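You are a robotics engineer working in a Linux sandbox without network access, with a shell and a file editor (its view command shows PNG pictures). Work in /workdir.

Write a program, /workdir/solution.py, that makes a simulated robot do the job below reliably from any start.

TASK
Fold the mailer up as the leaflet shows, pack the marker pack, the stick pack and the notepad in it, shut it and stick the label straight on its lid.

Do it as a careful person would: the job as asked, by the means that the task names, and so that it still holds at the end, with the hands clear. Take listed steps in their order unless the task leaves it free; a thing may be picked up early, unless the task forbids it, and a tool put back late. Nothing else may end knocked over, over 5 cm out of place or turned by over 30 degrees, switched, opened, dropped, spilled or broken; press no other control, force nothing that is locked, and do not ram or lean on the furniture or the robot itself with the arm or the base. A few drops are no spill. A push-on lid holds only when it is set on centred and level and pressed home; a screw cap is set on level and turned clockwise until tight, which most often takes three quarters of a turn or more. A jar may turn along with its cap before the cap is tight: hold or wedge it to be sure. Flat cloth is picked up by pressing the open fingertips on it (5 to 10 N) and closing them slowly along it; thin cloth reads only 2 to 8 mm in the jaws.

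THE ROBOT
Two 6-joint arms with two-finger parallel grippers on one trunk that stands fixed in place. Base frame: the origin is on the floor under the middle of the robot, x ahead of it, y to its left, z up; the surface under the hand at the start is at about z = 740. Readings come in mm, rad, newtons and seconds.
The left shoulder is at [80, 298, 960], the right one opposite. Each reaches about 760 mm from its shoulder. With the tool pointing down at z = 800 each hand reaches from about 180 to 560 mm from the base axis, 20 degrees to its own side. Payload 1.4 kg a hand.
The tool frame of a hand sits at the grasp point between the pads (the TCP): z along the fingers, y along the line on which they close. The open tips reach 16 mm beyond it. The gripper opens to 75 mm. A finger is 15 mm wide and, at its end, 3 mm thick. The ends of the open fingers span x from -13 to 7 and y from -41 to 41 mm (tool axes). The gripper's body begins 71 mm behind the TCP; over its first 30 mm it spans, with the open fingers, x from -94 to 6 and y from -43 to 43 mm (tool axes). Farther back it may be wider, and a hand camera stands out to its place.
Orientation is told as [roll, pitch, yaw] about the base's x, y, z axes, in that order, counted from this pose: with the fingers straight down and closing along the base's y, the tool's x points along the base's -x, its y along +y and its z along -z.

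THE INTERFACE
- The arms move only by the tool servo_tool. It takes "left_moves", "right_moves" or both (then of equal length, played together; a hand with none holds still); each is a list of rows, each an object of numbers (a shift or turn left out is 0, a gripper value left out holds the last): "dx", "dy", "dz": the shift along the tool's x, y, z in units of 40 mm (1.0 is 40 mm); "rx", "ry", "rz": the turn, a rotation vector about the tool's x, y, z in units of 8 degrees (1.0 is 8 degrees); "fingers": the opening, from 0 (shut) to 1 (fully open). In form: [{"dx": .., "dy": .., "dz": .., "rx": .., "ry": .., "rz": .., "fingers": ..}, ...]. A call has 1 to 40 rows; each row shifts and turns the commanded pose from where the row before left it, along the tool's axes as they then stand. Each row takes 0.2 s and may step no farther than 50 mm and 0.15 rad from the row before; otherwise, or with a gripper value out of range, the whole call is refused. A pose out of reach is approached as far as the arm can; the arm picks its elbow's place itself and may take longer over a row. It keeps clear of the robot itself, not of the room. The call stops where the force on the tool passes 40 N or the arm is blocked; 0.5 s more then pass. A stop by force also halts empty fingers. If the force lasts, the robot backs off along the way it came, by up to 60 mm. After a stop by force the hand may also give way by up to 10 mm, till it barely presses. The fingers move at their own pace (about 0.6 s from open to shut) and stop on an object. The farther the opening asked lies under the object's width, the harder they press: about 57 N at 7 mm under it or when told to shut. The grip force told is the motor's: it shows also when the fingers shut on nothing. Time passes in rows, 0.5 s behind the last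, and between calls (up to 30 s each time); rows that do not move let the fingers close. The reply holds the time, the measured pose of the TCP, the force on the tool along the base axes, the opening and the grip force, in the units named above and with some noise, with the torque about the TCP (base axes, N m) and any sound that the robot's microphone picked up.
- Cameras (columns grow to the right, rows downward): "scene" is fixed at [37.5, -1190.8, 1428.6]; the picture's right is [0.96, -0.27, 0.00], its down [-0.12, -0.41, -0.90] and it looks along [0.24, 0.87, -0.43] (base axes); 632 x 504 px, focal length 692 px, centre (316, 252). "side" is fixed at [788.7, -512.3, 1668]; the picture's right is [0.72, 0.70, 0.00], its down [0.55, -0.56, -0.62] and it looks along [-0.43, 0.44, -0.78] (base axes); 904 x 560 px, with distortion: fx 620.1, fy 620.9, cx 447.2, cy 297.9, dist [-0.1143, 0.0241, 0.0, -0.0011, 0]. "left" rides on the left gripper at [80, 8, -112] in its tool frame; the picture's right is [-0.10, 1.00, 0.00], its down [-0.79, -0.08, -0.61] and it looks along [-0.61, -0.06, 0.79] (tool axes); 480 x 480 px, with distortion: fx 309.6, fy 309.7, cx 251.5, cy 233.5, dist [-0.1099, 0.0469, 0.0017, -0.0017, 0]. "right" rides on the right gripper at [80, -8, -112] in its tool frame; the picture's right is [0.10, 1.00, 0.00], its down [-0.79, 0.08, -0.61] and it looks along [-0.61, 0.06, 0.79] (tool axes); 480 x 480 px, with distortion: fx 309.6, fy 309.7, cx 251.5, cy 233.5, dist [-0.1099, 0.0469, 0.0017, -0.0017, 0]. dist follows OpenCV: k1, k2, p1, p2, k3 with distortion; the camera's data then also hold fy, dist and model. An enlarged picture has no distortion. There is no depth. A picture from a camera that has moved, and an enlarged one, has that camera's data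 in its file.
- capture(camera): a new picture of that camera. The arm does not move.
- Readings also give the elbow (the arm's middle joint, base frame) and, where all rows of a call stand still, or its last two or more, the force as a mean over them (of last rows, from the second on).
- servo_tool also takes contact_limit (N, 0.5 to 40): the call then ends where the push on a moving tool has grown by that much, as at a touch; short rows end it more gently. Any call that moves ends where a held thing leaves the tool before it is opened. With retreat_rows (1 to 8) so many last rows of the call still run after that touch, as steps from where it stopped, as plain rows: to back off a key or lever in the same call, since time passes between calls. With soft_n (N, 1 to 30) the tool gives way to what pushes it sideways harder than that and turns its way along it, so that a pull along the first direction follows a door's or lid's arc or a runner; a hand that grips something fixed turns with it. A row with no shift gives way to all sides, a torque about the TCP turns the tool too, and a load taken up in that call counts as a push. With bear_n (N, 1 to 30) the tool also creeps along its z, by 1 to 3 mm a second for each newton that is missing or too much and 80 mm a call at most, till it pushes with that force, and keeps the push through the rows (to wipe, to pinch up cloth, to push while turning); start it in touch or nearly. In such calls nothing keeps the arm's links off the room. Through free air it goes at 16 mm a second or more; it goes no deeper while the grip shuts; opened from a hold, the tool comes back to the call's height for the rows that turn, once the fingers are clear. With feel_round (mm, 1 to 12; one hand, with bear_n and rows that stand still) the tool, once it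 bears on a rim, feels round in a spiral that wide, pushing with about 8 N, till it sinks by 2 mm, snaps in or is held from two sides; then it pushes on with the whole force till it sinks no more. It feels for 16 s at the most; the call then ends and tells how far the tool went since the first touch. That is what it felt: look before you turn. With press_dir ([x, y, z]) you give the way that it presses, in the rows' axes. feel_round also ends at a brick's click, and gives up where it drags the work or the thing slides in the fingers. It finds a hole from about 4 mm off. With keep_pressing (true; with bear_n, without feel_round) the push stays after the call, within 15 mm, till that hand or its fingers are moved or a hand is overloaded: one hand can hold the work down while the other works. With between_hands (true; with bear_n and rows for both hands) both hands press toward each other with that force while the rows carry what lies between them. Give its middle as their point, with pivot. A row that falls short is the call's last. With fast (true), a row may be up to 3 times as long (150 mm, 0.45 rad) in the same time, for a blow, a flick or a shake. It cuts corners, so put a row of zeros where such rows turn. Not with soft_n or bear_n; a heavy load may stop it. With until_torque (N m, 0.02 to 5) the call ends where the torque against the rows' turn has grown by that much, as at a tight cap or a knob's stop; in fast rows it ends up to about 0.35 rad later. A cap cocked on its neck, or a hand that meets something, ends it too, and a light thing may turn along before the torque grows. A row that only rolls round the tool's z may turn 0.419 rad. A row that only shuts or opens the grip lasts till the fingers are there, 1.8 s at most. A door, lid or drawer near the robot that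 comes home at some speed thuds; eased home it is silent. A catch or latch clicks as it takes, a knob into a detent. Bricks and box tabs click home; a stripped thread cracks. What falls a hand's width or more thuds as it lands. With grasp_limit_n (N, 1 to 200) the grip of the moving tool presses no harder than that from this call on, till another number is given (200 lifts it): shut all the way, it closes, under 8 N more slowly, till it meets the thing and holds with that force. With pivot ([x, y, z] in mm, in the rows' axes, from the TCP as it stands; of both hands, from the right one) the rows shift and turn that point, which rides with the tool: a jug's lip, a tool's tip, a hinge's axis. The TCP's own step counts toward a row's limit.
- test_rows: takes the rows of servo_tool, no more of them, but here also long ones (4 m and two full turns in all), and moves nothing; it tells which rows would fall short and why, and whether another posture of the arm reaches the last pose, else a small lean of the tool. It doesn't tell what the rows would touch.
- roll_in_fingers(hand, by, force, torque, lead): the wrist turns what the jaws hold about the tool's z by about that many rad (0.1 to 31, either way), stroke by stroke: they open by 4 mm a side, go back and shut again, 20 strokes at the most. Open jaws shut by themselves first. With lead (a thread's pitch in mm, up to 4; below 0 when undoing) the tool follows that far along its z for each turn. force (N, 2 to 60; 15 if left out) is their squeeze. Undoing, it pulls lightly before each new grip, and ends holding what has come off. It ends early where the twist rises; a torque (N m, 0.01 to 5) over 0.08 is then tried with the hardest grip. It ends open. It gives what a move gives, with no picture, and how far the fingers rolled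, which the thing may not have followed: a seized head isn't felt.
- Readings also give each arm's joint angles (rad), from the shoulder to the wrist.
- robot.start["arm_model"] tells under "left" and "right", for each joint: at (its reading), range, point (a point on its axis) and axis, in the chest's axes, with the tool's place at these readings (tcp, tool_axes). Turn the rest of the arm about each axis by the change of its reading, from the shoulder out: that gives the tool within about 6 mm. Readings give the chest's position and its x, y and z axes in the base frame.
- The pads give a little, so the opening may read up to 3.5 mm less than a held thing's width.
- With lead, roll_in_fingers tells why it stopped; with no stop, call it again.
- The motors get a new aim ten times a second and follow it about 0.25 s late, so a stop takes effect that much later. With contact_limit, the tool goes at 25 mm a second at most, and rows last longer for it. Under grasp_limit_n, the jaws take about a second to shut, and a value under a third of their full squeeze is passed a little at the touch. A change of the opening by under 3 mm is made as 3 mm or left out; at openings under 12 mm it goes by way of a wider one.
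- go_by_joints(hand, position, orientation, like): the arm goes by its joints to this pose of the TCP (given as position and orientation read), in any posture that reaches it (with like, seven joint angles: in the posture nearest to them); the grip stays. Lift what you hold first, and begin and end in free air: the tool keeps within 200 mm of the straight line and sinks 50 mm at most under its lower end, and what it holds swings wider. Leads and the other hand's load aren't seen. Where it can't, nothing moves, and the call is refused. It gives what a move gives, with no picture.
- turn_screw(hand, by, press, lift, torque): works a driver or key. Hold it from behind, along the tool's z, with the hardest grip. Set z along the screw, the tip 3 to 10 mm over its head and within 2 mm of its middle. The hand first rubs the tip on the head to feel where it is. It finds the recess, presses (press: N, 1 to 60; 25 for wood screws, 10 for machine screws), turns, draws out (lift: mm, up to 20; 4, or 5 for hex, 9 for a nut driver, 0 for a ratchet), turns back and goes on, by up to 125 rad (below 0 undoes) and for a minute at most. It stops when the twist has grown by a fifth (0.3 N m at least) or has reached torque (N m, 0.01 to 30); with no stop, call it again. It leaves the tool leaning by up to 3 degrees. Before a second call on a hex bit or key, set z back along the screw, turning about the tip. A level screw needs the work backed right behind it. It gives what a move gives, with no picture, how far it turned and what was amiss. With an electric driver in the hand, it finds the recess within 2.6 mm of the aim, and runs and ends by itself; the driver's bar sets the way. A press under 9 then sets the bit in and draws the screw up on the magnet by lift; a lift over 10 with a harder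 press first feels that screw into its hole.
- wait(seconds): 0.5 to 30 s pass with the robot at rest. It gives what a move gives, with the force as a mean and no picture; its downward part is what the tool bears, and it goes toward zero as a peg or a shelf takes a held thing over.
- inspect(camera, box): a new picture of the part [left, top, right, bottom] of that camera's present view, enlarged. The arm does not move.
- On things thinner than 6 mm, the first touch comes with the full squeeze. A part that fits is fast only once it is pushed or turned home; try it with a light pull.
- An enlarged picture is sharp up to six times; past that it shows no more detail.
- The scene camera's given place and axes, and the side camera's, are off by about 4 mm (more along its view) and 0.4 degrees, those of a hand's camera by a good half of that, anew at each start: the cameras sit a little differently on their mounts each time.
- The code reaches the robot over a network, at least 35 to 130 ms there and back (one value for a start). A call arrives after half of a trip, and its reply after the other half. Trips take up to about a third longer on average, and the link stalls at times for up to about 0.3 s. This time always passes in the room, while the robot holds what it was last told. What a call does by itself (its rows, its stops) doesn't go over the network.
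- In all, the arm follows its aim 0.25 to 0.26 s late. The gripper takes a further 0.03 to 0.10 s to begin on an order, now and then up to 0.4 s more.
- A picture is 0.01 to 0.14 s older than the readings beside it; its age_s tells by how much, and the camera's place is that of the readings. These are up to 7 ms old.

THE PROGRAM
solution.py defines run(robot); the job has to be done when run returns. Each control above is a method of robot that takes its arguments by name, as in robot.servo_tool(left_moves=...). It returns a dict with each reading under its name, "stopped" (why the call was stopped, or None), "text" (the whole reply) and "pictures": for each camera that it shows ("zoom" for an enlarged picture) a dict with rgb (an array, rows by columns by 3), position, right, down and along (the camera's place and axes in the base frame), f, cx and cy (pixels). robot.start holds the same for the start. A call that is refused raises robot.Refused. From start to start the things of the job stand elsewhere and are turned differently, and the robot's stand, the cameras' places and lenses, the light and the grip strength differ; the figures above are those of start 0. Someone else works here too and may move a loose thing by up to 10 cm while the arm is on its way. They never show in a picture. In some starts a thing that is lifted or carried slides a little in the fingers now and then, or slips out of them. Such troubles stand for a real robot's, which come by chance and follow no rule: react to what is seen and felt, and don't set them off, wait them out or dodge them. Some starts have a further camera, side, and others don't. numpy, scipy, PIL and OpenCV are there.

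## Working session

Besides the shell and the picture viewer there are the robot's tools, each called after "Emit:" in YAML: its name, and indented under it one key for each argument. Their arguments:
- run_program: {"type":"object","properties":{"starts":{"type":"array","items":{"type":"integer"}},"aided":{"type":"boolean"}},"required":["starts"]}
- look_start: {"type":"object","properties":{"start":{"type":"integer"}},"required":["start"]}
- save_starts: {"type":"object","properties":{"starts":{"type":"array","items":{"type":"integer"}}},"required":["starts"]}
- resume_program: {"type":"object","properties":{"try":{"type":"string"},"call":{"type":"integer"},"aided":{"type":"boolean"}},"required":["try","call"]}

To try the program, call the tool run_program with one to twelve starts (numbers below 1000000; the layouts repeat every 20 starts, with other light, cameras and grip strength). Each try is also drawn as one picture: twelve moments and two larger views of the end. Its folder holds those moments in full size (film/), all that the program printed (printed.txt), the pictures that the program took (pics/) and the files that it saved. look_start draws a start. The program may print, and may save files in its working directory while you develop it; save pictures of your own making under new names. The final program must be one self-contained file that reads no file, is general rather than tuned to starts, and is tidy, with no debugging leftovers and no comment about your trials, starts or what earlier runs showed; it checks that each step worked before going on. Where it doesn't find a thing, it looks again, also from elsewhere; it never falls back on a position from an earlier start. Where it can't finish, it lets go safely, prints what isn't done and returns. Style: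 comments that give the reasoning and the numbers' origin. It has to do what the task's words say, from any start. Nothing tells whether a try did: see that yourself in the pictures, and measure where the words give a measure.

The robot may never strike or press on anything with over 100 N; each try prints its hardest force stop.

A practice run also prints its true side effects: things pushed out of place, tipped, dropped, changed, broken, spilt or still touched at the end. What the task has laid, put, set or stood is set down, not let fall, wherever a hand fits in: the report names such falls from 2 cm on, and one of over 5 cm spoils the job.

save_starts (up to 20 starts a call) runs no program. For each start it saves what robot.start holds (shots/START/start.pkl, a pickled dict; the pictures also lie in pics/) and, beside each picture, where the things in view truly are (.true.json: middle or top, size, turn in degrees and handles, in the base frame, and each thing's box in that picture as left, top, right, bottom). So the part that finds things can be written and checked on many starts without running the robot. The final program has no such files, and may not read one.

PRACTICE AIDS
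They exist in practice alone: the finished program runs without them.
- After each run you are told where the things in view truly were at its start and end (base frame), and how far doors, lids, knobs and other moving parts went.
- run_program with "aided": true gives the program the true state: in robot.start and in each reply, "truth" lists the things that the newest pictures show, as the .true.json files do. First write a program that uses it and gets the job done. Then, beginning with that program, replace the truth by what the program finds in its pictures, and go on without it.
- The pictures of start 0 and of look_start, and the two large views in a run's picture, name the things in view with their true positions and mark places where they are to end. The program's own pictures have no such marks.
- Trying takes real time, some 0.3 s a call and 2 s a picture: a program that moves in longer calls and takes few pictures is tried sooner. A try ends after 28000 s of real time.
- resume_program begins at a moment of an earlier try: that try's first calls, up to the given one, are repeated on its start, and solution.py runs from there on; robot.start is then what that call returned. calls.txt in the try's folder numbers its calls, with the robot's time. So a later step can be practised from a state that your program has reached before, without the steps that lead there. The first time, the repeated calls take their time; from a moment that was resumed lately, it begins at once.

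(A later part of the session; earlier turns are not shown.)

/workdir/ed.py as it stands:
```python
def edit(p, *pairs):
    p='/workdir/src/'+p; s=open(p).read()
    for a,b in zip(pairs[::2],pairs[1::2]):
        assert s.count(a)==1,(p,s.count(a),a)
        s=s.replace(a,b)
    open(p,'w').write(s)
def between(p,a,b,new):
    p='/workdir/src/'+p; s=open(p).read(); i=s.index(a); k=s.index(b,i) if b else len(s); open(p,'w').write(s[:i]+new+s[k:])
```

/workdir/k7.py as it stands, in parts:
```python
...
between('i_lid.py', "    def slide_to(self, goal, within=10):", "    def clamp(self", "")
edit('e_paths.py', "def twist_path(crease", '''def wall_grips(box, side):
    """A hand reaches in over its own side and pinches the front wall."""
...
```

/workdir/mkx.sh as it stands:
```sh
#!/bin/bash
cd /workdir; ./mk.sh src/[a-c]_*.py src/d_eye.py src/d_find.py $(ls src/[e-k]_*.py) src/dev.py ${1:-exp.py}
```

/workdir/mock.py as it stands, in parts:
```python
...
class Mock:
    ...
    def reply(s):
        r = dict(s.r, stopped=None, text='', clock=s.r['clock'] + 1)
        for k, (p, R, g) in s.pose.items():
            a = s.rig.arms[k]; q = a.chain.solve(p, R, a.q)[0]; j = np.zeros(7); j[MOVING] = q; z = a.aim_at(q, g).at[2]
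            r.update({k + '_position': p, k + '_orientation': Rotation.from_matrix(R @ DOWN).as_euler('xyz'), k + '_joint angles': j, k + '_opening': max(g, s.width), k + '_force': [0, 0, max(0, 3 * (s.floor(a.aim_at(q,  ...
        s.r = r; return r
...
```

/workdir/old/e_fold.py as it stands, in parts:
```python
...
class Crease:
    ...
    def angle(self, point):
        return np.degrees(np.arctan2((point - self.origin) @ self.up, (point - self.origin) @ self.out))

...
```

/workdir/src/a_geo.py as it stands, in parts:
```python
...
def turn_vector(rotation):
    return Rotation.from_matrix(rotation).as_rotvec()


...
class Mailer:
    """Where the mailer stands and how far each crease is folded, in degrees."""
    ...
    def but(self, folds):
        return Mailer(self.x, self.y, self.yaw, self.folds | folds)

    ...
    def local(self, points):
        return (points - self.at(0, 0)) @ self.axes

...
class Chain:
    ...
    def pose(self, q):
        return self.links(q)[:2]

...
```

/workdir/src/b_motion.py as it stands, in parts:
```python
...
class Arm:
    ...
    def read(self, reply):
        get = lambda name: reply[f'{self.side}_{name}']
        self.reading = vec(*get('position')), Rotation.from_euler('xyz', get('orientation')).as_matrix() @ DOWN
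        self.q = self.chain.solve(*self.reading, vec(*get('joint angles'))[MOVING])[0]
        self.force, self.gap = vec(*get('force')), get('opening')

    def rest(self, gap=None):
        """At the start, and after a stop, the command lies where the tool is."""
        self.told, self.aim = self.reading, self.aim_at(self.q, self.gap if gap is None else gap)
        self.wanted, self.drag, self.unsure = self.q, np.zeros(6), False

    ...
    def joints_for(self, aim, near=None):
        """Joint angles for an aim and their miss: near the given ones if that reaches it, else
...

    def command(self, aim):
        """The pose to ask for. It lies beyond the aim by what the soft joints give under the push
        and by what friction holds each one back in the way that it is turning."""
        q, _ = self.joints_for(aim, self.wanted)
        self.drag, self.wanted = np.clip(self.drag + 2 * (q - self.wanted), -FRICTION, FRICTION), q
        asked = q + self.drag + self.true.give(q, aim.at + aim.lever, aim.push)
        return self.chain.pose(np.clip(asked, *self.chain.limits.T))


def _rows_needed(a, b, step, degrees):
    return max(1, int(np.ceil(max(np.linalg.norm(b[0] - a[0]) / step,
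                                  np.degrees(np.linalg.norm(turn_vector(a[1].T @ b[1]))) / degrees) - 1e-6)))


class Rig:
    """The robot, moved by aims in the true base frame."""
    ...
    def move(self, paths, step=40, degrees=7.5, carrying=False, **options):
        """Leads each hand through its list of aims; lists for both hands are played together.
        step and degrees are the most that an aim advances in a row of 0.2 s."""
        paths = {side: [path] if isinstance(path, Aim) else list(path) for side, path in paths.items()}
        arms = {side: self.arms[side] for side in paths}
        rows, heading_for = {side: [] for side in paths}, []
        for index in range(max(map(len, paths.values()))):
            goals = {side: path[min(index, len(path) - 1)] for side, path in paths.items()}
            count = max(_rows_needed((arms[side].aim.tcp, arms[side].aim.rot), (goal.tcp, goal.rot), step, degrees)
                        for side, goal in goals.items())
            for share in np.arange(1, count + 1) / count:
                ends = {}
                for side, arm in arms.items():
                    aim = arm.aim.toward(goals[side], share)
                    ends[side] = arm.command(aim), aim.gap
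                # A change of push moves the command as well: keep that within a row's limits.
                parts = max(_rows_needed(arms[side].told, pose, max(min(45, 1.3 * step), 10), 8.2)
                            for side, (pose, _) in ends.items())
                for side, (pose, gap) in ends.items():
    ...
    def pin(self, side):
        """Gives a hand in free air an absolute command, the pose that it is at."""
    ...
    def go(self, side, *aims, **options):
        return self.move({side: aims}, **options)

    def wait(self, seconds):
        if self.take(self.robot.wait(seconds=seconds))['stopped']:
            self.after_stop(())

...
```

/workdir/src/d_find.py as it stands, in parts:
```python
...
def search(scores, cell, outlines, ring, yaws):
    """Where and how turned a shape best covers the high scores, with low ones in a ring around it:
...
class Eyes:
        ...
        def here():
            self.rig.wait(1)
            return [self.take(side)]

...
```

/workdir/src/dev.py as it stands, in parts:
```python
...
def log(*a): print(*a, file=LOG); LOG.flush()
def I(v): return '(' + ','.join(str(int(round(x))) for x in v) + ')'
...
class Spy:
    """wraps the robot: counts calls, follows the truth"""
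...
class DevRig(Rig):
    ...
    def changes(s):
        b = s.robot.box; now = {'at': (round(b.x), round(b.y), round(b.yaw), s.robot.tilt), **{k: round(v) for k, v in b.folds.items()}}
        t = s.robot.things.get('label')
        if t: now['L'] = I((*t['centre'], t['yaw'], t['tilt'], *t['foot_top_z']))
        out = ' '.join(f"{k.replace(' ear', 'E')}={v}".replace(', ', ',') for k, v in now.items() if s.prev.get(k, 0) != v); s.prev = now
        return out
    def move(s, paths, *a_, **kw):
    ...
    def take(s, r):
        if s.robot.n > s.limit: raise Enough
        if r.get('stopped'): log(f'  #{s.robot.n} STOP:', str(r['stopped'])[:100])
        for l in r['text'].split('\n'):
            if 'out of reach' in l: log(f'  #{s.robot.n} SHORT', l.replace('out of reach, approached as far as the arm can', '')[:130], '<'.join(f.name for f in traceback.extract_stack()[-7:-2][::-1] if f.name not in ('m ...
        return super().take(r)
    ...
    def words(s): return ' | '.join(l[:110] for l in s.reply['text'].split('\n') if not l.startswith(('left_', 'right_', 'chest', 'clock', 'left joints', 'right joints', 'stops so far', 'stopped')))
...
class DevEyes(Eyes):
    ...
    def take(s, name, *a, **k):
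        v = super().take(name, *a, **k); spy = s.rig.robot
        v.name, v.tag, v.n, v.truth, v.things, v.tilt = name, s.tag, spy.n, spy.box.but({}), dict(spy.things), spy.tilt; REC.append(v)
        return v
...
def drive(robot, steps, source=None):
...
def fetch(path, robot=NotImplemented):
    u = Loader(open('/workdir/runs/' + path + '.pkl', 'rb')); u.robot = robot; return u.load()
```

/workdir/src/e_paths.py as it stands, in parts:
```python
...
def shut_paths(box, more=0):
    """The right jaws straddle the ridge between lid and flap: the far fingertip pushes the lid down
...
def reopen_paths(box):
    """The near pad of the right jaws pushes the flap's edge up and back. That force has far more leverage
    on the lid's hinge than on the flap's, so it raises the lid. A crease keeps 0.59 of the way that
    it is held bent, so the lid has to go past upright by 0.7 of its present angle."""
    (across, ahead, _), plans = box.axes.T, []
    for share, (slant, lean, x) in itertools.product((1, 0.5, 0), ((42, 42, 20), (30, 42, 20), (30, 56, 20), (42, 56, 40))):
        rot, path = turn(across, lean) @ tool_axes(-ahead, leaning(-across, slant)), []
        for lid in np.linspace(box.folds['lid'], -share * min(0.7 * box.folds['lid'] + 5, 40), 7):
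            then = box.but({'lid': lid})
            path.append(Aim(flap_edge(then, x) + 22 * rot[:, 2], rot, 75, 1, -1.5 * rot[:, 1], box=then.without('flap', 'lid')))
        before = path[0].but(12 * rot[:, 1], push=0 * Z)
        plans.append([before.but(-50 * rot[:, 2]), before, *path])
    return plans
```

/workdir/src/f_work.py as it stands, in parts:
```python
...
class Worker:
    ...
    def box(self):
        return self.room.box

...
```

```bash
cd /workdir; sed -n '940,944p' runs/112_start122/calls.txt; head -2 runs/112_start122/calls.txt; cat > exp.py <<'EOF'
GAP = None
def run(robot):
    rig, room, eyes, old = fetch('112_start122/cp_x', robot); spy = Spy(robot); rig.robot = spy; spy.n = 942; rig.verbose = False
    room.box = [l for l in fetch('112_start122/looks') if l['n'] == 934][0]['got']
    rig.take(robot.start); arm = rig.arms['right']
    log(robot.start['right_opening'], robot.start['right_grasp_force'], rig.changes())
    class Dummy:
        n = 942; box = spy.box; things = spy.things; tilt = 0
        def servo_tool(s, **k): s.k = k; return robot.start
    dummy = rig.robot = Dummy(); arm.rest()
    for plan in shut_paths(room.box):
        log(I(room.box.local(plan[5].at)), I(room.box.local(arm.here(-1).at)), np.degrees(np.linalg.norm(turn_vector(plan[5].rot.T @ arm.here().rot))))
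    path = min(shut_paths(room.box), key=lambda plan: np.linalg.norm(turn_vector(plan[5].rot.T @ arm.here().rot)))
    for aim in path[:7]:
        Rig.move(rig, {'right': aim}, step=12); log([round(r['fingers'] * 75, 2) for r in dummy.k['right_moves']])
    rows = dummy.k['right_moves']
    if GAP: rows = [r | {'fingers': GAP / 75} for r in rows]
    rig.robot = spy
    for call in [lambda: spy.servo_tool(right_moves=rows)] + [lambda: spy.wait(seconds=0.5)] * 3:
        r = rig.take(call()); log(r['clock'], r['right_opening'], r['right_grasp_force'], r['right_force'], I(room.box.local(arm.here(-1).at)), rig.changes(), rig.words())
    spy.capture(camera='scene')
EOF
./mkx.sh
```

```text
940 1714.8 s servo_tool
941 1716.2 s servo_tool
942 1717.7 s servo_tool
943 1718.7 s servo_tool
944 1719.8 s servo_tool
1 3.1 s servo_tool
2 5.7 s servo_tool
built
```

Emit:
resume_program:
  try: "112_start122"
  call: 942
  aided: true

```text
start 122: the program ran to its end; ended at 1723 s after 5 calls; force stops 0; side effects: wj mailer lid is still touched; wj mailer flap is still touched; picture: runs/113_start122/film.png
truly, at the start (base frame, mm): mailer middle [383.0, 50.0, 741.0], turned -91.0 degrees; marker pack middle [549.0, 373.0, 750.0], turned 176.0 degrees; mailer inside top [387.0, 50.0, 743.0], turned -91.0 degrees; stick pack middle [503.0, 534.0, 750.0], turned -147.0 degrees; notepad middle [352.0, 505.0, 749.0], turned 48.0 degrees; label middle [478.0, -359.0, 815.0], turned -59.0 degrees; label feeder middle [513.0, -338.0, 777.0], turned -59.0 degrees; mailer left front ear middle [290.0, 180.0, 741.0], turned to -0.0 degrees (shut 90.0, open 0.0); mailer left inner wall middle [386.0, 257.0, 741.0], turned to 0.0 degrees (shut 90.0,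 open 0.0); mailer left wall top middle [385.0, 221.0, 741.0], turned to 0.0 degrees (shut 90.0, open 0.0); mailer right inner wall middle [380.0, -158.0, 741.0], turned to 0.0 degrees (shut 90.0, open 0.0); mailer left outer wall middle [385.0, 186.0, 741.0], turned to 0.0 degrees (shut 90.0, open 0.0); mailer right wall top middle [380.0, -122.0, 741.0], turned to 0.0 degrees (shut 90.0, open 0.0); mailer left back ear middle [480.0, 177.0, 741.0], turned to 0.0 degrees (shut 90.0, open 0.0); mailer front wall middle [287.0, 51.0, 741.0], turned to 0.0 degrees (shut 90.0, open 0.0); mailer right front ear middle [286.0, -78.0, 741.0], turned to -0.0 degrees (shut 90.0, open 0.0)
truly, at the end (base frame, mm): mailer middle [439.0, 28.0, 741.0], turned -74.0 degrees; marker pack middle [474.0, 34.0, 753.0], turned 106.0 degrees; stick pack middle [419.0, 20.0, 753.0], turned 106.0 degrees; notepad middle [432.0, 29.0, 773.0], turned -75.0 degrees; label middle [478.0, -359.0, 815.0], turned -59.0 degrees; mailer tuck flap middle [437.0, 28.0, 905.0], turned to 110.9 degrees (shut 90.0, open 0.0); mailer lid middle [479.0, 39.0, 865.0], turned to 18.7 degrees (shut 90.0, open 0.0); mailer right lid wing middle [481.0, -54.0, 858.0], turned to 94.3 degrees (shut 90.0, open 0.0); mailer left front ear middle [378.0, 115.0, 773.0], turned to 89.6 degrees (shut 90.0, open 0.0); mailer left wall top middle [412.0, 125.0, 807.0], turned to 88.7 degrees (shut 90.0, open 0.0); mailer left lid wing middle [432.0, 120.0, 858.0], turned to 93.7 degrees (shut 90.0, open 0.0); mailer left outer wall middle [411.0, 128.0, 774.0], turned to 89.6 degrees (shut 90.0, open 0.0); mailer left inner wall middle [413.0, 121.0, 775.0], turned to 90.7 degrees (shut 90.0, open 0.0); mailer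 right wall top middle [466.0, -68.0, 806.0], turned to 92.1 degrees (shut 90.0, open 0.0); mailer front wall middle [377.0, 11.0, 774.0], turned to 90.1 degrees (shut 90.0, open 0.0); mailer right inner wall middle [465.0, -65.0, 774.0], turned to 87.2 degrees (shut 90.0, open 0.0)
truly, parts that move: mailer left front ear turns from 90 (shut) to 0 (open) degrees: -0 at the start, -0 to 90 on the way, 89.6 at the end; mailer left inner wall turns from 90 (shut) to 0 (open) degrees: 0 at the start, 0 to 90.7 on the way, 90.7 at the end; mailer left wall top turns from 90 (shut) to 0 (open) degrees: 0 at the start, 0 to 89 on the way, 88.7 at the end; mailer right inner wall turns from 90 (shut) to 0 (open) degrees: 0 at the start, 0 to 87.2 on the way, 87.2 at the end; mailer left outer wall turns from 90 (shut) to 0 (open) degrees: 0 at the start, 0 to 90.4 on the way, 89.6 at the end; mailer right wall top turns from 90 (shut) to 0 (open) degrees: 0 at the start, 0 to 92.5 on the way, 92.1 at the end; mailer left back ear turns from 90 (shut) to 0 (open) degrees: 0 at the start, 0 to 0 on the way, 0 at the end; mailer front wall turns from 90 (shut) to 0 (open) degrees: 0 at the start, 0 to 90.9 on the way, 90.1 at the end
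```

```bash
cd /workdir; cut -c1-200 runs/113_start122/log.txt
```

```text
46.1 0.9 at=(435,27,-74,0) lid=21 flap=112 frontE+=0 backE+=0 outer+=0 top+=92 inner+=0 wing+=94 backE-=0 inner-=91
(20,30,133) (18,29,162) 13.306981117526286
(20,30,133) (18,29,162) 18.573441226388287
[46.09, 46.07, 46.06, 46.04, 46.03, 46.01, 46.0]
[46.0, 46.0, 46.0, 46.0]
[46.0, 46.0]
[46.0, 46.0, 46.0, 46.0]
[48.0, 50.0]
[53.5, 57.0]
[57.0, 57.0, 57.0]
1719.3 57.1 0.4 [2.7, 1.2, -0.2] (19,18,142) at=(437,28,-74,0) lid=35 flap=116 inner+=87 
1720.4 57.5 1.7 [-0.2, 0.2, 0.5] (18,37,154) at=(439,28,-74,0) back=91 lid=18 flap=112 
1721.6 57.5 1.8 [0.6, -0.3, 1.0] (18,37,154) lid=19 flap=111 
1722.7 57.5 1.5 [-0.9, -0.1, 0.9] (18,37,154)  
```

```bash
cd /workdir; cat > exp.py <<'EOF'
def run(robot):
    rig, room, eyes, old = fetch('112_start122/cp_x', robot); spy = Spy(robot); rig.robot = spy; spy.n = 942; rig.verbose = False
    room.box = [l for l in fetch('112_start122/looks') if l['n'] == 934][0]['got']
    rig.take(robot.start); arm = rig.arms['right']
    for a in rig.arms.values(): a.rest()
    a = arm.aim; rig.go('right', a.but(-80 * a.rot[:, 2]), step=15); rig.pin('right')
    path = [aim.but(80 * Z - 0 * X, push=0 * Z) for aim in shut_paths(room.box)[0]]
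    def show(tag, aim):
        out = []
        for i in range(3):
            if i: rig.wait(0.5)
            out.append(I((arm.here(-1).at - aim.at) @ room.box.axes) + I(np.degrees(arm.q - arm.wanted) * 10))
        log(tag, I(np.degrees(arm.q)), *out)
    for degrees, step in ((7.5, 12), (7.5, 12), (2.5, 4)):
        rig.go('right', path[3]); rig.wait(1)
        for i in range(4, 10):
            t = rig.reply['clock']; rig.go('right', path[i], step=step, degrees=degrees); show(f"{degrees} {i} {rig.reply['clock'] - t:.1f}s", path[i])
EOF
./mkx.sh
```

```text
built
```

Emit:
resume_program:
  try: "112_start122"
  call: 942
  aided: true

```text
start 122: the program crashed; ended at 1794 s after 59 calls; force stops 0; side effects: wj mailer flap is still touched; picture: runs/114_start122/film.png
truly, at the start (base frame, mm): mailer middle [383.0, 50.0, 741.0], turned -91.0 degrees; marker pack middle [549.0, 373.0, 750.0], turned 176.0 degrees; mailer inside top [387.0, 50.0, 743.0], turned -91.0 degrees; stick pack middle [503.0, 534.0, 750.0], turned -147.0 degrees; notepad middle [352.0, 505.0, 749.0], turned 48.0 degrees; label middle [478.0, -359.0, 815.0], turned -59.0 degrees; label feeder middle [513.0, -338.0, 777.0], turned -59.0 degrees; mailer left front ear middle [290.0, 180.0, 741.0], turned to -0.0 degrees (shut 90.0, open 0.0); mailer left inner wall middle [386.0, 257.0, 741.0], turned to 0.0 degrees (shut 90.0, open 0.0); mailer left wall top middle [385.0, 221.0, 741.0], turned to 0.0 degrees (shut 90.0, open 0.0); mailer right inner wall middle [380.0, -158.0, 741.0], turned to 0.0 degrees (shut 90.0, open 0.0); mailer left outer wall middle [385.0, 186.0, 741.0], turned to 0.0 degrees (shut 90.0, open 0.0); mailer right wall top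 middle [380.0, -122.0, 741.0], turned to 0.0 degrees (shut 90.0, open 0.0); mailer left back ear middle [480.0, 177.0, 741.0], turned to 0.0 degrees (shut 90.0, open 0.0); mailer front wall middle [287.0, 51.0, 741.0], turned to 0.0 degrees (shut 90.0, open 0.0); mailer right front ear middle [286.0, -78.0, 741.0], turned to -0.0 degrees (shut 90.0, open 0.0)
truly, at the end (base frame, mm): mailer middle [445.0, 27.0, 741.0], turned -73.0 degrees; marker pack middle [480.0, 34.0, 753.0], turned 107.0 degrees; mailer inside top [449.0, 28.0, 743.0], turned -73.0 degrees; stick pack middle [426.0, 19.0, 753.0], turned 108.0 degrees; notepad middle [439.0, 28.0, 773.0], turned -73.0 degrees; label middle [478.0, -359.0, 815.0], turned -59.0 degrees; mailer tuck flap middle [446.0, 27.0, 920.0], turned to 86.4 degrees (shut 90.0, open 0.0); mailer left front ear middle [382.0, 112.0, 773.0], turned to 89.6 degrees (shut 90.0, open 0.0); mailer left wall top middle [415.0, 122.0, 807.0], turned to 88.7 degrees (shut 90.0, open 0.0); mailer lid middle [489.0, 41.0, 866.0], turned to 15.6 degrees (shut 90.0, open 0.0); mailer left outer wall middle [414.0, 126.0, 774.0], turned to 89.6 degrees (shut 90.0, open 0.0); mailer left lid wing middle [440.0, 120.0, 861.0], turned to 93.7 degrees (shut 90.0, open 0.0); mailer left inner wall middle [417.0, 119.0, 775.0], turned to 90.6 degrees (shut 90.0, open 0.0); mailer right lid wing middle [494.0, -53.0, 861.0], turned to 94.2 degrees (shut 90.0, open 0.0); mailer left back ear middle [449.0, 133.0, 772.0], turned to 89.6 degrees (shut 90.0, open 0.0); mailer front wall middle [384.0, 8.0, 774.0], turned to 90.1 degrees (shut 90.0, open 0.0)
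truly, parts that move: mailer left front ear turns from 90 (shut) to 0 (open) degrees: -0 at the start, -0 to 89.6 on the way, 89.6 at the end; mailer left inner wall turns from 90 (shut) to 0 (open) degrees: 0 at the start, 0 to 90.6 on the way, 90.6 at the end; mailer left wall top turns from 90 (shut) to 0 (open) degrees: 0 at the start, 0 to 88.7 on the way, 88.7 at the end; mailer right inner wall turns from 90 (shut) to 0 (open) degrees: 0 at the start, 0 to 87.2 on the way, 87.2 at the end; mailer left outer wall turns from 90 (shut) to 0 (open) degrees: 0 at the start, 0 to 89.6 on the way, 89.6 at the end; mailer right wall top turns from 90 (shut) to 0 (open) degrees: 0 at the start, 0 to 92.2 on the way, 92.2 at the end; mailer left back ear turns from 90 (shut) to 0 (open) degrees: 0 at the start, 0 to 89.6 on the way, 89.6 at the end; mailer front wall turns from 90 (shut) to 0 (open) degrees: 0 at the start, 0 to 90.1 on the way, 90.1 at the end
Traceback (most recent call last):
  File "solution.py", line 2841, in run
    t = rig.reply['clock']; rig.go('right', path[i], step=step, degrees=degrees); show(f"{degrees} {i} {rig.reply['clock'] - t:.1f}s", path[i])
                                                                                  ~~~~^^^^^^^^^^^^^^^^^^^^^^^^^^^^^^^^^^^^^^^^^^^^^^^^^^^^^^^^^
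  File "solution.py", line 2835, in show
    if i: rig.wait(0.5)
          ~~~~~~~~^^^^^
  File "solution.py", line 557, in wait
    if self.take(self.robot.wait(seconds=seconds))['stopped']:
       ~~~~~~~~~^^^^^^^^^^^^^^^^^^^^^^^^^^^^^^^^^^
  File "solution.py", line 2737, in take
    if s.robot.n > s.limit: raise Enough
                            ^^^^^^^^^^^^
<run_path>.Enough
```

```bash
cd /workdir; cut -c1-200 runs/114_start122/log.txt
```

```text
  #947 run r(18,46,236) e(-2,13,6) F(0,3,0) o49  IK72  > at=(436,25,-74,0) lid=6 flap=69 frontE+=0 backE+=0 outer+=0 top+=92 inner+=0 wing+=94 frontE-=0 backE-=0 inner-=91
7.5 4 1.4s (27,51,35,82,49,-73) (-2,13,6)(-1,-13,25,-17,-2,7) (-2,14,7)(-2,-14,26,-19,-3,7) (-2,14,7)(-2,-14,25,-19,-3,7)
  #950 run r(15,56,222) e(-5,26,9) F(0,-1,0) o57  IK88  > 
7.5 5 1.1s (27,54,32,82,48,-72) (-5,26,9)(-1,0,0,-4,0,8) (-5,27,9)(-1,-1,4,-8,-2,8) (-5,27,9)(-1,1,0,-5,-2,8)
7.5 6 1.5s (29,37,67,63,52,-72) (-2,-10,1)(1,0,-5,25,-14,5) (0,0,1)(1,-5,7,-9,3,5) (0,1,2)(1,-5,4,-8,4,5)
7.5 7 1.2s (30,24,95,36,56,-72) (0,-1,0)(0,-1,1,-1,0,5) (0,1,1)(1,-3,5,-10,5,5) (0,1,1)(2,-3,5,-11,5,5)
7.5 8 1.0s (31,19,109,18,58,-72) (1,-3,-2)(0,-1,0,10,0,6) (1,3,2)(1,-1,0,-8,6,4) (1,3,2)(1,-1,0,-8,6,4)
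7.5 9 1.0s (30,23,100,31,55,-72) (-2,6,6)(0,-2,1,-18,0,2) (-2,0,2)(0,-1,1,-3,-4,3) (-2,0,2)(0,-1,1,-4,-5,3)
  #967 run r(17,47,236) e(-3,15,5) F(-1,6,1) o49  IK72  > at=(445,27,-73,0) inner+=87
7.5 4 1.4s (27,52,33,83,49,-74) (-3,15,5)(-1,2,-2,0,-1,-8) (-4,15,5)(0,-5,12,-11,-2,-8) (-4,15,5)(0,-5,11,-11,-2,-8)
  #970 run r(15,56,223) e(-5,26,10) F(0,-1,2) o57  IK88  > 
7.5 5 1.1s (27,53,34,81,48,-74) (-5,26,10)(-1,-8,17,-13,-1,-8) (-5,27,10)(-1,-13,26,-20,-1,-6) (-5,27,10)(-1,-10,20,-16,-2,-7)
7.5 6 1.4s (29,36,67,63,52,-72) (-3,-8,1)(1,0,-5,20,-12,0) (0,0,1)(1,-5,8,-8,2,3) (0,1,2)(1,-5,6,-9,2,2)
7.5 7 1.1s (30,24,94,36,55,-72) (0,-6,-3)(1,1,-2,17,-5,5) (0,2,1)(1,0,0,-6,3,4) (0,2,1)(1,0,0,-6,3,4)
7.5 8 1.2s (31,18,109,17,58,-72) (0,1,2)(1,0,-2,-1,4,3) (0,2,3)(2,-2,2,-10,6,4) (0,2,3)(2,-2,2,-10,6,4)
7.5 9 1.0s (30,23,99,32,54,-71) (-3,6,7)(1,-3,1,-20,-1,1) (-2,0,3)(1,-2,-1,-3,-6,5) (-3,0,3)(0,-1,-2,-1,-7,5)
  #987 run r(17,45,232) e(-3,12,2) F(1,-7,-2) o49  IK72  > 
2.5 4 3.2s (27,52,34,83,49,-74) (-3,12,2)(0,4,-1,-3,-1,-5) (-3,13,2)(0,3,1,-4,-2,-5) (-3,13,2)(0,2,2,-6,-2,-5)
  #990 run r(15,54,221) e(-5,24,8) F(0,0,1) o55  IK88  > 
2.5 5 1.5s (27,54,34,82,48,-73) (-5,24,8)(-1,3,-5,-2,-2,-5) (-5,24,8)(-1,3,-4,-3,-2,-5) (-5,24,8)(-1,1,0,-6,-2,-4)
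2.5 6 3.3s (29,37,67,63,52,-72) (-2,-2,4)(1,-5,1,2,-6,2) (0,2,2)(1,-6,6,-11,3,7) (1,2,2)(1,-5,5,-9,7,6)
2.5 7 1.8s (30,24,94,36,56,-72) (1,0,-1)(0,0,1,1,3,6) (1,3,1)(0,0,0,-5,6,5) (1,3,1)(0,0,0,-5,6,5)
```

```bash
cd /workdir; cat > bump.py <<'EOF'
import re, sys, glob
for f in sorted(glob.glob(f'runs/{sys.argv[1]}_start*/log.txt')):
    at = None; folds = {}; out = []; step = 'survey'; steps = iter('lay front fe- fe+ be- be+ sf- sf+ walls marker stick notepad w- w+ shut label smooth check end x'.split())
    for l in open(f):
        if l.startswith('== '): step = next(steps)
        if '>' not in l: continue
        m = re.search(r'at=\((-?\d+),(-?\d+),(-?\d+)', l); tail = l.split('>')[-1]
        new = m and tuple(map(int, m.groups())); ch = {k: int(v) for k, v in re.findall(r'([a-zE+-]+)=(-?\d+)', tail)}
        if ' travel ' in l and at:
            d = new and max(abs(new[0] - at[0]), abs(new[1] - at[1]), 2 * abs(new[2] - at[2])) or 0
            big = {k: v - folds.get(k, 0) for k, v in ch.items() if abs(v - folds.get(k, 0)) > 5}
            if d > 3 or big: out.append(f"{step}{re.search(r'#[0-9]+', l)[0]}{l.split('travel ')[1][0]}:{d}{big or ''}")
        at = new or at; folds |= ch
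    print(f.split('/')[1][9:], ' '.join(out).replace("'", ''))
EOF
python3 bump.py 106; python3 bump.py 105
```

```text
121 walls#527r:4 walls#542l:0{back: 28}
122 walls#437r:1{back: 35} walls#452l:0{back: 23} shut#758l:5
123 walls#503r:4{back: 35} walls#518l:0{back: 26}
124 walls#555r:3{back: 35} walls#570l:0{back: 24}
126 walls#420r:0{back: 35} walls#435l:0{back: 22}
129 walls#508r:5{back: 33} walls#523l:0{back: 28}
132 walls#571r:0{back: 35} walls#586l:0{back: 22}
133 walls#539r:1{back: 36} walls#554l:0{back: 24}
134 walls#419r:2{back: 33} walls#434l:0{back: 29}
136 walls#435r:1{back: 36} walls#450l:0{back: 23}
137 walls#608r:2{back: 35} walls#623l:0{back: 25}
138 walls#465r:1{back: 35} walls#480l:0{back: 24} notepad#740l:1{lid: -6} w-#743l:11
100 walls#523r:1{back: 35} walls#538l:0{back: 22}
104 walls#622r:3{back: 36} walls#637l:0{back: 23} notepad#837l:6
105 walls#568l:0{back: 22}
107 walls#458r:1{back: 35} walls#473l:0{back: 24}
108 walls#492r:1{back: 35} walls#507l:0{back: 22} shut#826l:5
110 walls#573r:2{back: 35} walls#588l:0{back: 24} shut#911r:0{flap: 7}
111 front#187r:0{frontE+: -25} front#190l:24{front: -51} walls#453r:1{back: 35} walls#468l:1{back: 24}
112 walls#577r:2{back: 35} walls#592l:0{back: 26}
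115 walls#544r:1{back: 36} walls#559l:0{back: 24}
116 walls#434r:2{back: 35} walls#449l:0{back: 25}
117 walls#500r:0{back: 36} walls#515l:0{back: 26}
119 walls#480r:1{back: 35} walls#495l:0{back: 23}
```

```bash
cd /workdir; python3 - <<'EOF'
exec(open('ed.py').read())
edit('b_motion.py', """    def command(self, aim):
""", """    def rows_to(self, goal, step, degrees):
        \"\"\"The wrist follows its aim about 0.1 s later than the big joints do. That throws the fingers off
        their path by half of the way that the wrist alone carries them in a row, so that is kept short too.\"\"\"
        wrist_only = np.r_[self.wanted[:3], self.joints_for(goal, self.wanted)[0][3:]]
        swing = np.linalg.norm(self.true.pose(wrist_only)[0] - self.true.pose(self.wanted)[0])
        return max(_rows_needed((self.aim.tcp, self.aim.rot), (goal.tcp, goal.rot), step, degrees),
                   int(swing / min(step, 20)) + 1)

    def command(self, aim):
""", """            count = max(_rows_needed((arms[side].aim.tcp, arms[side].aim.rot), (goal.tcp, goal.rot), step, degrees)
                        for side, goal in goals.items())
""", """            count = max(arms[side].rows_to(goal, step, degrees) for side, goal in goals.items())
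""")
edit('e_paths.py', """on the lid's hinge than on the flap's, so it raises the lid. A crease keeps 0.59 of the way that
    it is held bent, so the lid has to go past upright by 0.7 of its present angle.\"\"\"""",
"""on the lid's hinge than on the flap's, so it raises the lid. A crease keeps some 0.6 of the way that
    it is held bent, so the lid has to go well past upright.\"\"\"""",
"-share * min(0.7 * box.folds['lid'] + 5, 40)", "-share * (0.4 * box.folds['lid'] + 9)")
EOF
cat > exp.py <<'EOF'
def run(robot):
    def fix(rig, room, eyes):
        rig.take(robot.start); room.holding.clear(); rig.robot.n = 835; rig.limit = 1000
        for side, arm in rig.arms.items():
            arm.rest(); rig.pin(side)
        room.box = Mailer(450, 20, -74, room.box.folds | {'lid': 56, 'flap': 90})
    drive(robot, [fix, 'shut'], '106_start122/cp_w+')
EOF
./mkx.sh
```

```text
built
```

Emit:
resume_program:
  try: "106_start122"
  call: 835
  aided: true

```text
start 122: the program ran to its end; ended at 1839 s after 168 calls; force stops 0; side effects: wj mailer left dust is still touched; picture: runs/115_start122/film.png
truly, at the start (base frame, mm): mailer middle [383.0, 50.0, 741.0], turned -91.0 degrees; marker pack middle [549.0, 373.0, 750.0], turned 176.0 degrees; mailer inside top [387.0, 50.0, 743.0], turned -91.0 degrees; stick pack middle [503.0, 534.0, 750.0], turned -147.0 degrees; notepad middle [352.0, 505.0, 749.0], turned 48.0 degrees; label middle [478.0, -359.0, 815.0], turned -59.0 degrees; label feeder middle [513.0, -338.0, 777.0], turned -59.0 degrees; mailer left front ear middle [290.0, 180.0, 741.0], turned to -0.0 degrees (shut 90.0, open 0.0); mailer left inner wall middle [386.0, 257.0, 741.0], turned to 0.0 degrees (shut 90.0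, open 0.0); mailer left wall top middle [385.0, 221.0, 741.0], turned to 0.0 degrees (shut 90.0, open 0.0); mailer right inner wall middle [380.0, -158.0, 741.0], turned to 0.0 degrees (shut 90.0, open 0.0); mailer left outer wall middle [385.0, 186.0, 741.0], turned to 0.0 degrees (shut 90.0, open 0.0); mailer right wall top middle [380.0, -122.0, 741.0], turned to 0.0 degrees (shut 90.0, open 0.0); mailer left back ear middle [480.0, 177.0, 741.0], turned to 0.0 degrees (shut 90.0, open 0.0); mailer front wall middle [287.0, 51.0, 741.0], turned to 0.0 degrees (shut 90.0, open 0.0); mailer right front ear middle [286.0, -78.0, 741.0], turned to -0.0 degrees (shut 90.0, open 0.0)
truly, at the end (base frame, mm): mailer middle [472.0, 12.0, 741.0], turned -78.0 degrees; marker pack middle [504.0, 16.0, 753.0], turned 102.0 degrees; stick pack middle [450.0, 6.0, 753.0], turned 102.0 degrees; notepad middle [462.0, 14.0, 773.0], turned -78.0 degrees; label middle [478.0, -359.0, 815.0], turned -59.0 degrees; mailer left lid wing middle [451.0, 100.0, 824.0], turned to 94.2 degrees (shut 90.0, open 0.0); mailer left wall top middle [451.0, 110.0, 807.0], turned to 88.6 degrees (shut 90.0, open 0.0); mailer left outer wall middle [451.0, 113.0, 774.0], turned to 89.6 degrees (shut 90.0, open 0.0); mailer left inner wall middle [452.0, 106.0, 775.0], turned to 90.8 degrees (shut 90.0, open 0.0); mailer lid middle [484.0, 15.0, 843.0], turned to 53.5 degrees (shut 90.0, open 0.0); mailer tuck flap middle [409.0, -1.0, 867.0], turned to 61.6 degrees (shut 90.0, open 0.0); mailer front wall middle [410.0, -1.0, 774.0], turned to 90.7 degrees (shut 90.0, open 0.0); mailer back wall middle [534.0, 25.0, 774.0], turned to 90.7 degrees (shut 90.0, open 0.0); mailer right lid wing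 middle [488.0, -77.0, 824.0], turned to 94.2 degrees (shut 90.0, open 0.0); mailer right wall top middle [492.0, -86.0, 807.0], turned to 89.1 degrees (shut 90.0, open 0.0); mailer right outer wall middle [493.0, -89.0, 774.0], turned to 89.6 degrees (shut 90.0, open 0.0)
truly, parts that move: mailer left front ear turns from 90 (shut) to 0 (open) degrees: -0 at the start, -0 to 89.6 on the way, 89.6 at the end; mailer left inner wall turns from 90 (shut) to 0 (open) degrees: 0 at the start, 0 to 90.8 on the way, 90.8 at the end; mailer left wall top turns from 90 (shut) to 0 (open) degrees: 0 at the start, 0 to 89 on the way, 88.6 at the end; mailer right inner wall turns from 90 (shut) to 0 (open) degrees: 0 at the start, 0 to 90.3 on the way, 90.3 at the end; mailer left outer wall turns from 90 (shut) to 0 (open) degrees: 0 at the start, 0 to 90.4 on the way, 89.6 at the end; mailer right wall top turns from 90 (shut) to 0 (open) degrees: 0 at the start, 0 to 92.5 on the way, 89.1 at the end; mailer left back ear turns from 90 (shut) to 0 (open) degrees: 0 at the start, 0 to 89.6 on the way, 89.6 at the end; mailer front wall turns from 90 (shut) to 0 (open) degrees: 0 at the start, 0 to 91.2 on the way, 90.7 at the end
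```

```bash
cd /workdir; grep -vE "travel|pinch|withdraw l|bear" runs/115_start122/log.txt | cut -c1-130 | head -50
```

```text
== x done, call 837, 1s real, cpu 0, clock 1523
 #845 look4 [450,20,-74] e(1,0)-0.4 sh0.92 lid=55+1 flap=55-1
  .#847 press l(-98,-32,68) e(2,-2,3) F(-3,-1,8) o0    > at=(451,18,-74,0)
  .#848 press l(-101,-31,66) e(-1,-1,-2) F(1,2,9) o0    > at=(451,17,-74,0)
  .#849 press l(-102,-32,65) e(-2,-2,-2) F(-1,1,15) o0    > 
  .#851 reopen r(5,119,220) e(0,1,4) F(0,-8,0) o75    > back=88 lid=-28 flap=41
  .#853 reopen r(52,-41,238) e(0,0,0) F(-1,4,1) o75    > back=89 lid=-5 flap=54
  .#854 let_go l(-103,-29,97) e(-3,1,-2) F(-1,-1,-1) o0    > 
 #862 look4 [451,17,-74] e(1,2)-0.4 sh0.89 lid=-5-1 flap=54-0
  .#868 lead_to l(-72,-82,47) e(1,2,0) F(-2,1,4) o3    > at=(433,24,-75,0) front=89 lid=-4
 #878 look4 [433,24,-75] e(0,2)+0.1 sh0.86 
 #891 look3 [437,26,-74] e(0,2)-0.1 sh0.92 lid=-4-1
  .#893 shut r(21,77,207) e(1,-4,1) F(0,0,1) o46    > lid=-2 flap=72
  #894 shut r(22,74,176) e(2,-6,-11) F(-1,3,0) o46  IK2  > lid=9
  .#895 shut r(1,78,229) e(-19,41,66) F(13,-3,37) o45    > at=(439,27,-75,0) front=87 lid=37 flap=46 top+=90
  .#896 withdraw r(0,77,233) e(-20,40,70) F(1,-4,-1) o46    > at=(441,29,-76,1) front=88 lid=20 flap=55 inner-=91
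  .#897 withdraw r(58,64,267) e(-9,31,51) F(-1,0,-2) o46    > lid=6
 #908 look4 [440,29,-76] e(1,1)+0.1 sh0.86 lid=6+0 flap=55-0
 #921 look3 [450,30,-77] e(0,2)-0.4 sh0.89 lid=4+0
  .#923 shut r(22,56,204) e(2,-3,-2) F(0,-7,-1) o46    > 
  .#924 shut r(19,69,197) e(-1,9,9) F(2,-5,6) o46    > lid=-5 flap=66
  .#925 shut r(18,68,192) e(-2,35,30) F(7,4,14) o47    > lid=-7 flap=82
  .#926 withdraw r(18,69,192) e(-2,36,30) F(6,2,12) o47    > flap=83
  .#927 withdraw r(63,26,215) e(-3,0,2) F(0,0,-1) o46    > lid=6 flap=63
 #937 look4 [450,30,-77] e(1,1)-0.3 sh0.88 lid=6+0 flap=63-1
  .#943 lead_to r(54,-85,45) e(1,1,-2) F(0,-3,3) o3    > at=(431,19,-76,0) front=89
  .#944 withdraw r(47,-62,44) e(1,3,-2) F(0,-3,1) o26    > at=(431,20,-76,0) front=90
  .#945 withdraw r(79,-63,76) e(0,2,-1) F(0,1,-3) o26    > 
 #953 look4 [431,20,-76] e(1,2)-0.3 sh0.90 
 #966 look3 [442,22,-77] e(0,2)-0.6 sh0.92 lid=5+0
  .#968 shut r(20,56,205) e(0,-2,-1) F(1,-6,0) o46    > lid=14 flap=75
  .#969 shut r(20,52,187) e(0,-8,-2) F(1,-8,2) o46    > flap=103
  .#970 shut r(17,28,162) e(-3,-4,0) F(1,4,3) o46    > lid=21 flap=112
  .#973 shut r(18,30,153) e(-2,-3,3) F(1,-7,2) o49    > at=(443,22,-77,0) lid=25 flap=108
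  .#974 shut r(17,25,137) e(-3,-5,4) F(0,-1,5) o55    > lid=34 flap=105
  .#975 shut r(22,6,117) e(2,-10,-6) F(-1,4,1) o55    > at=(450,23,-76,0) lid=54 flap=97
  .#976 shut r(21,-4,105) e(1,-9,-7) F(0,3,0) o55    > at=(453,24,-76,0) front=90 lid=65 flap=90
  .#977 shut r(22,-10,92) e(2,-8,-9) F(-1,1,1) o55    > at=(454,24,-76,0) lid=74 flap=88
  .#978 shut r(25,-16,82) e(5,-12,-12) F(0,-4,2) o55    > at=(456,25,-76,0) lid=82 flap=69
  .#979 press_home r(25,-15,77) e(5,-8,-8) F(0,-2,2) o75    > at=(457,25,-76,0) lid=84 flap=65
  .#980 press_home r(23,-17,71) e(3,-7,3) F(6,-6,19) o74    > at=(456,25,-76,0) front=91 lid=87 flap=46
  .#986 press_home r(22,-11,157) e(2,-1,-1) F(-1,0,-2) o74    > lid=67 flap=57
 #994 look4 [467,23,-79] e(-1,1)+0.1 sh0.80 lid=55+1 flap=62+28
 #1002 look4 [467,23,-79] e(0,1)-0.1 sh0.95 lid=55+1 flap=62-1
ENOUGH
```

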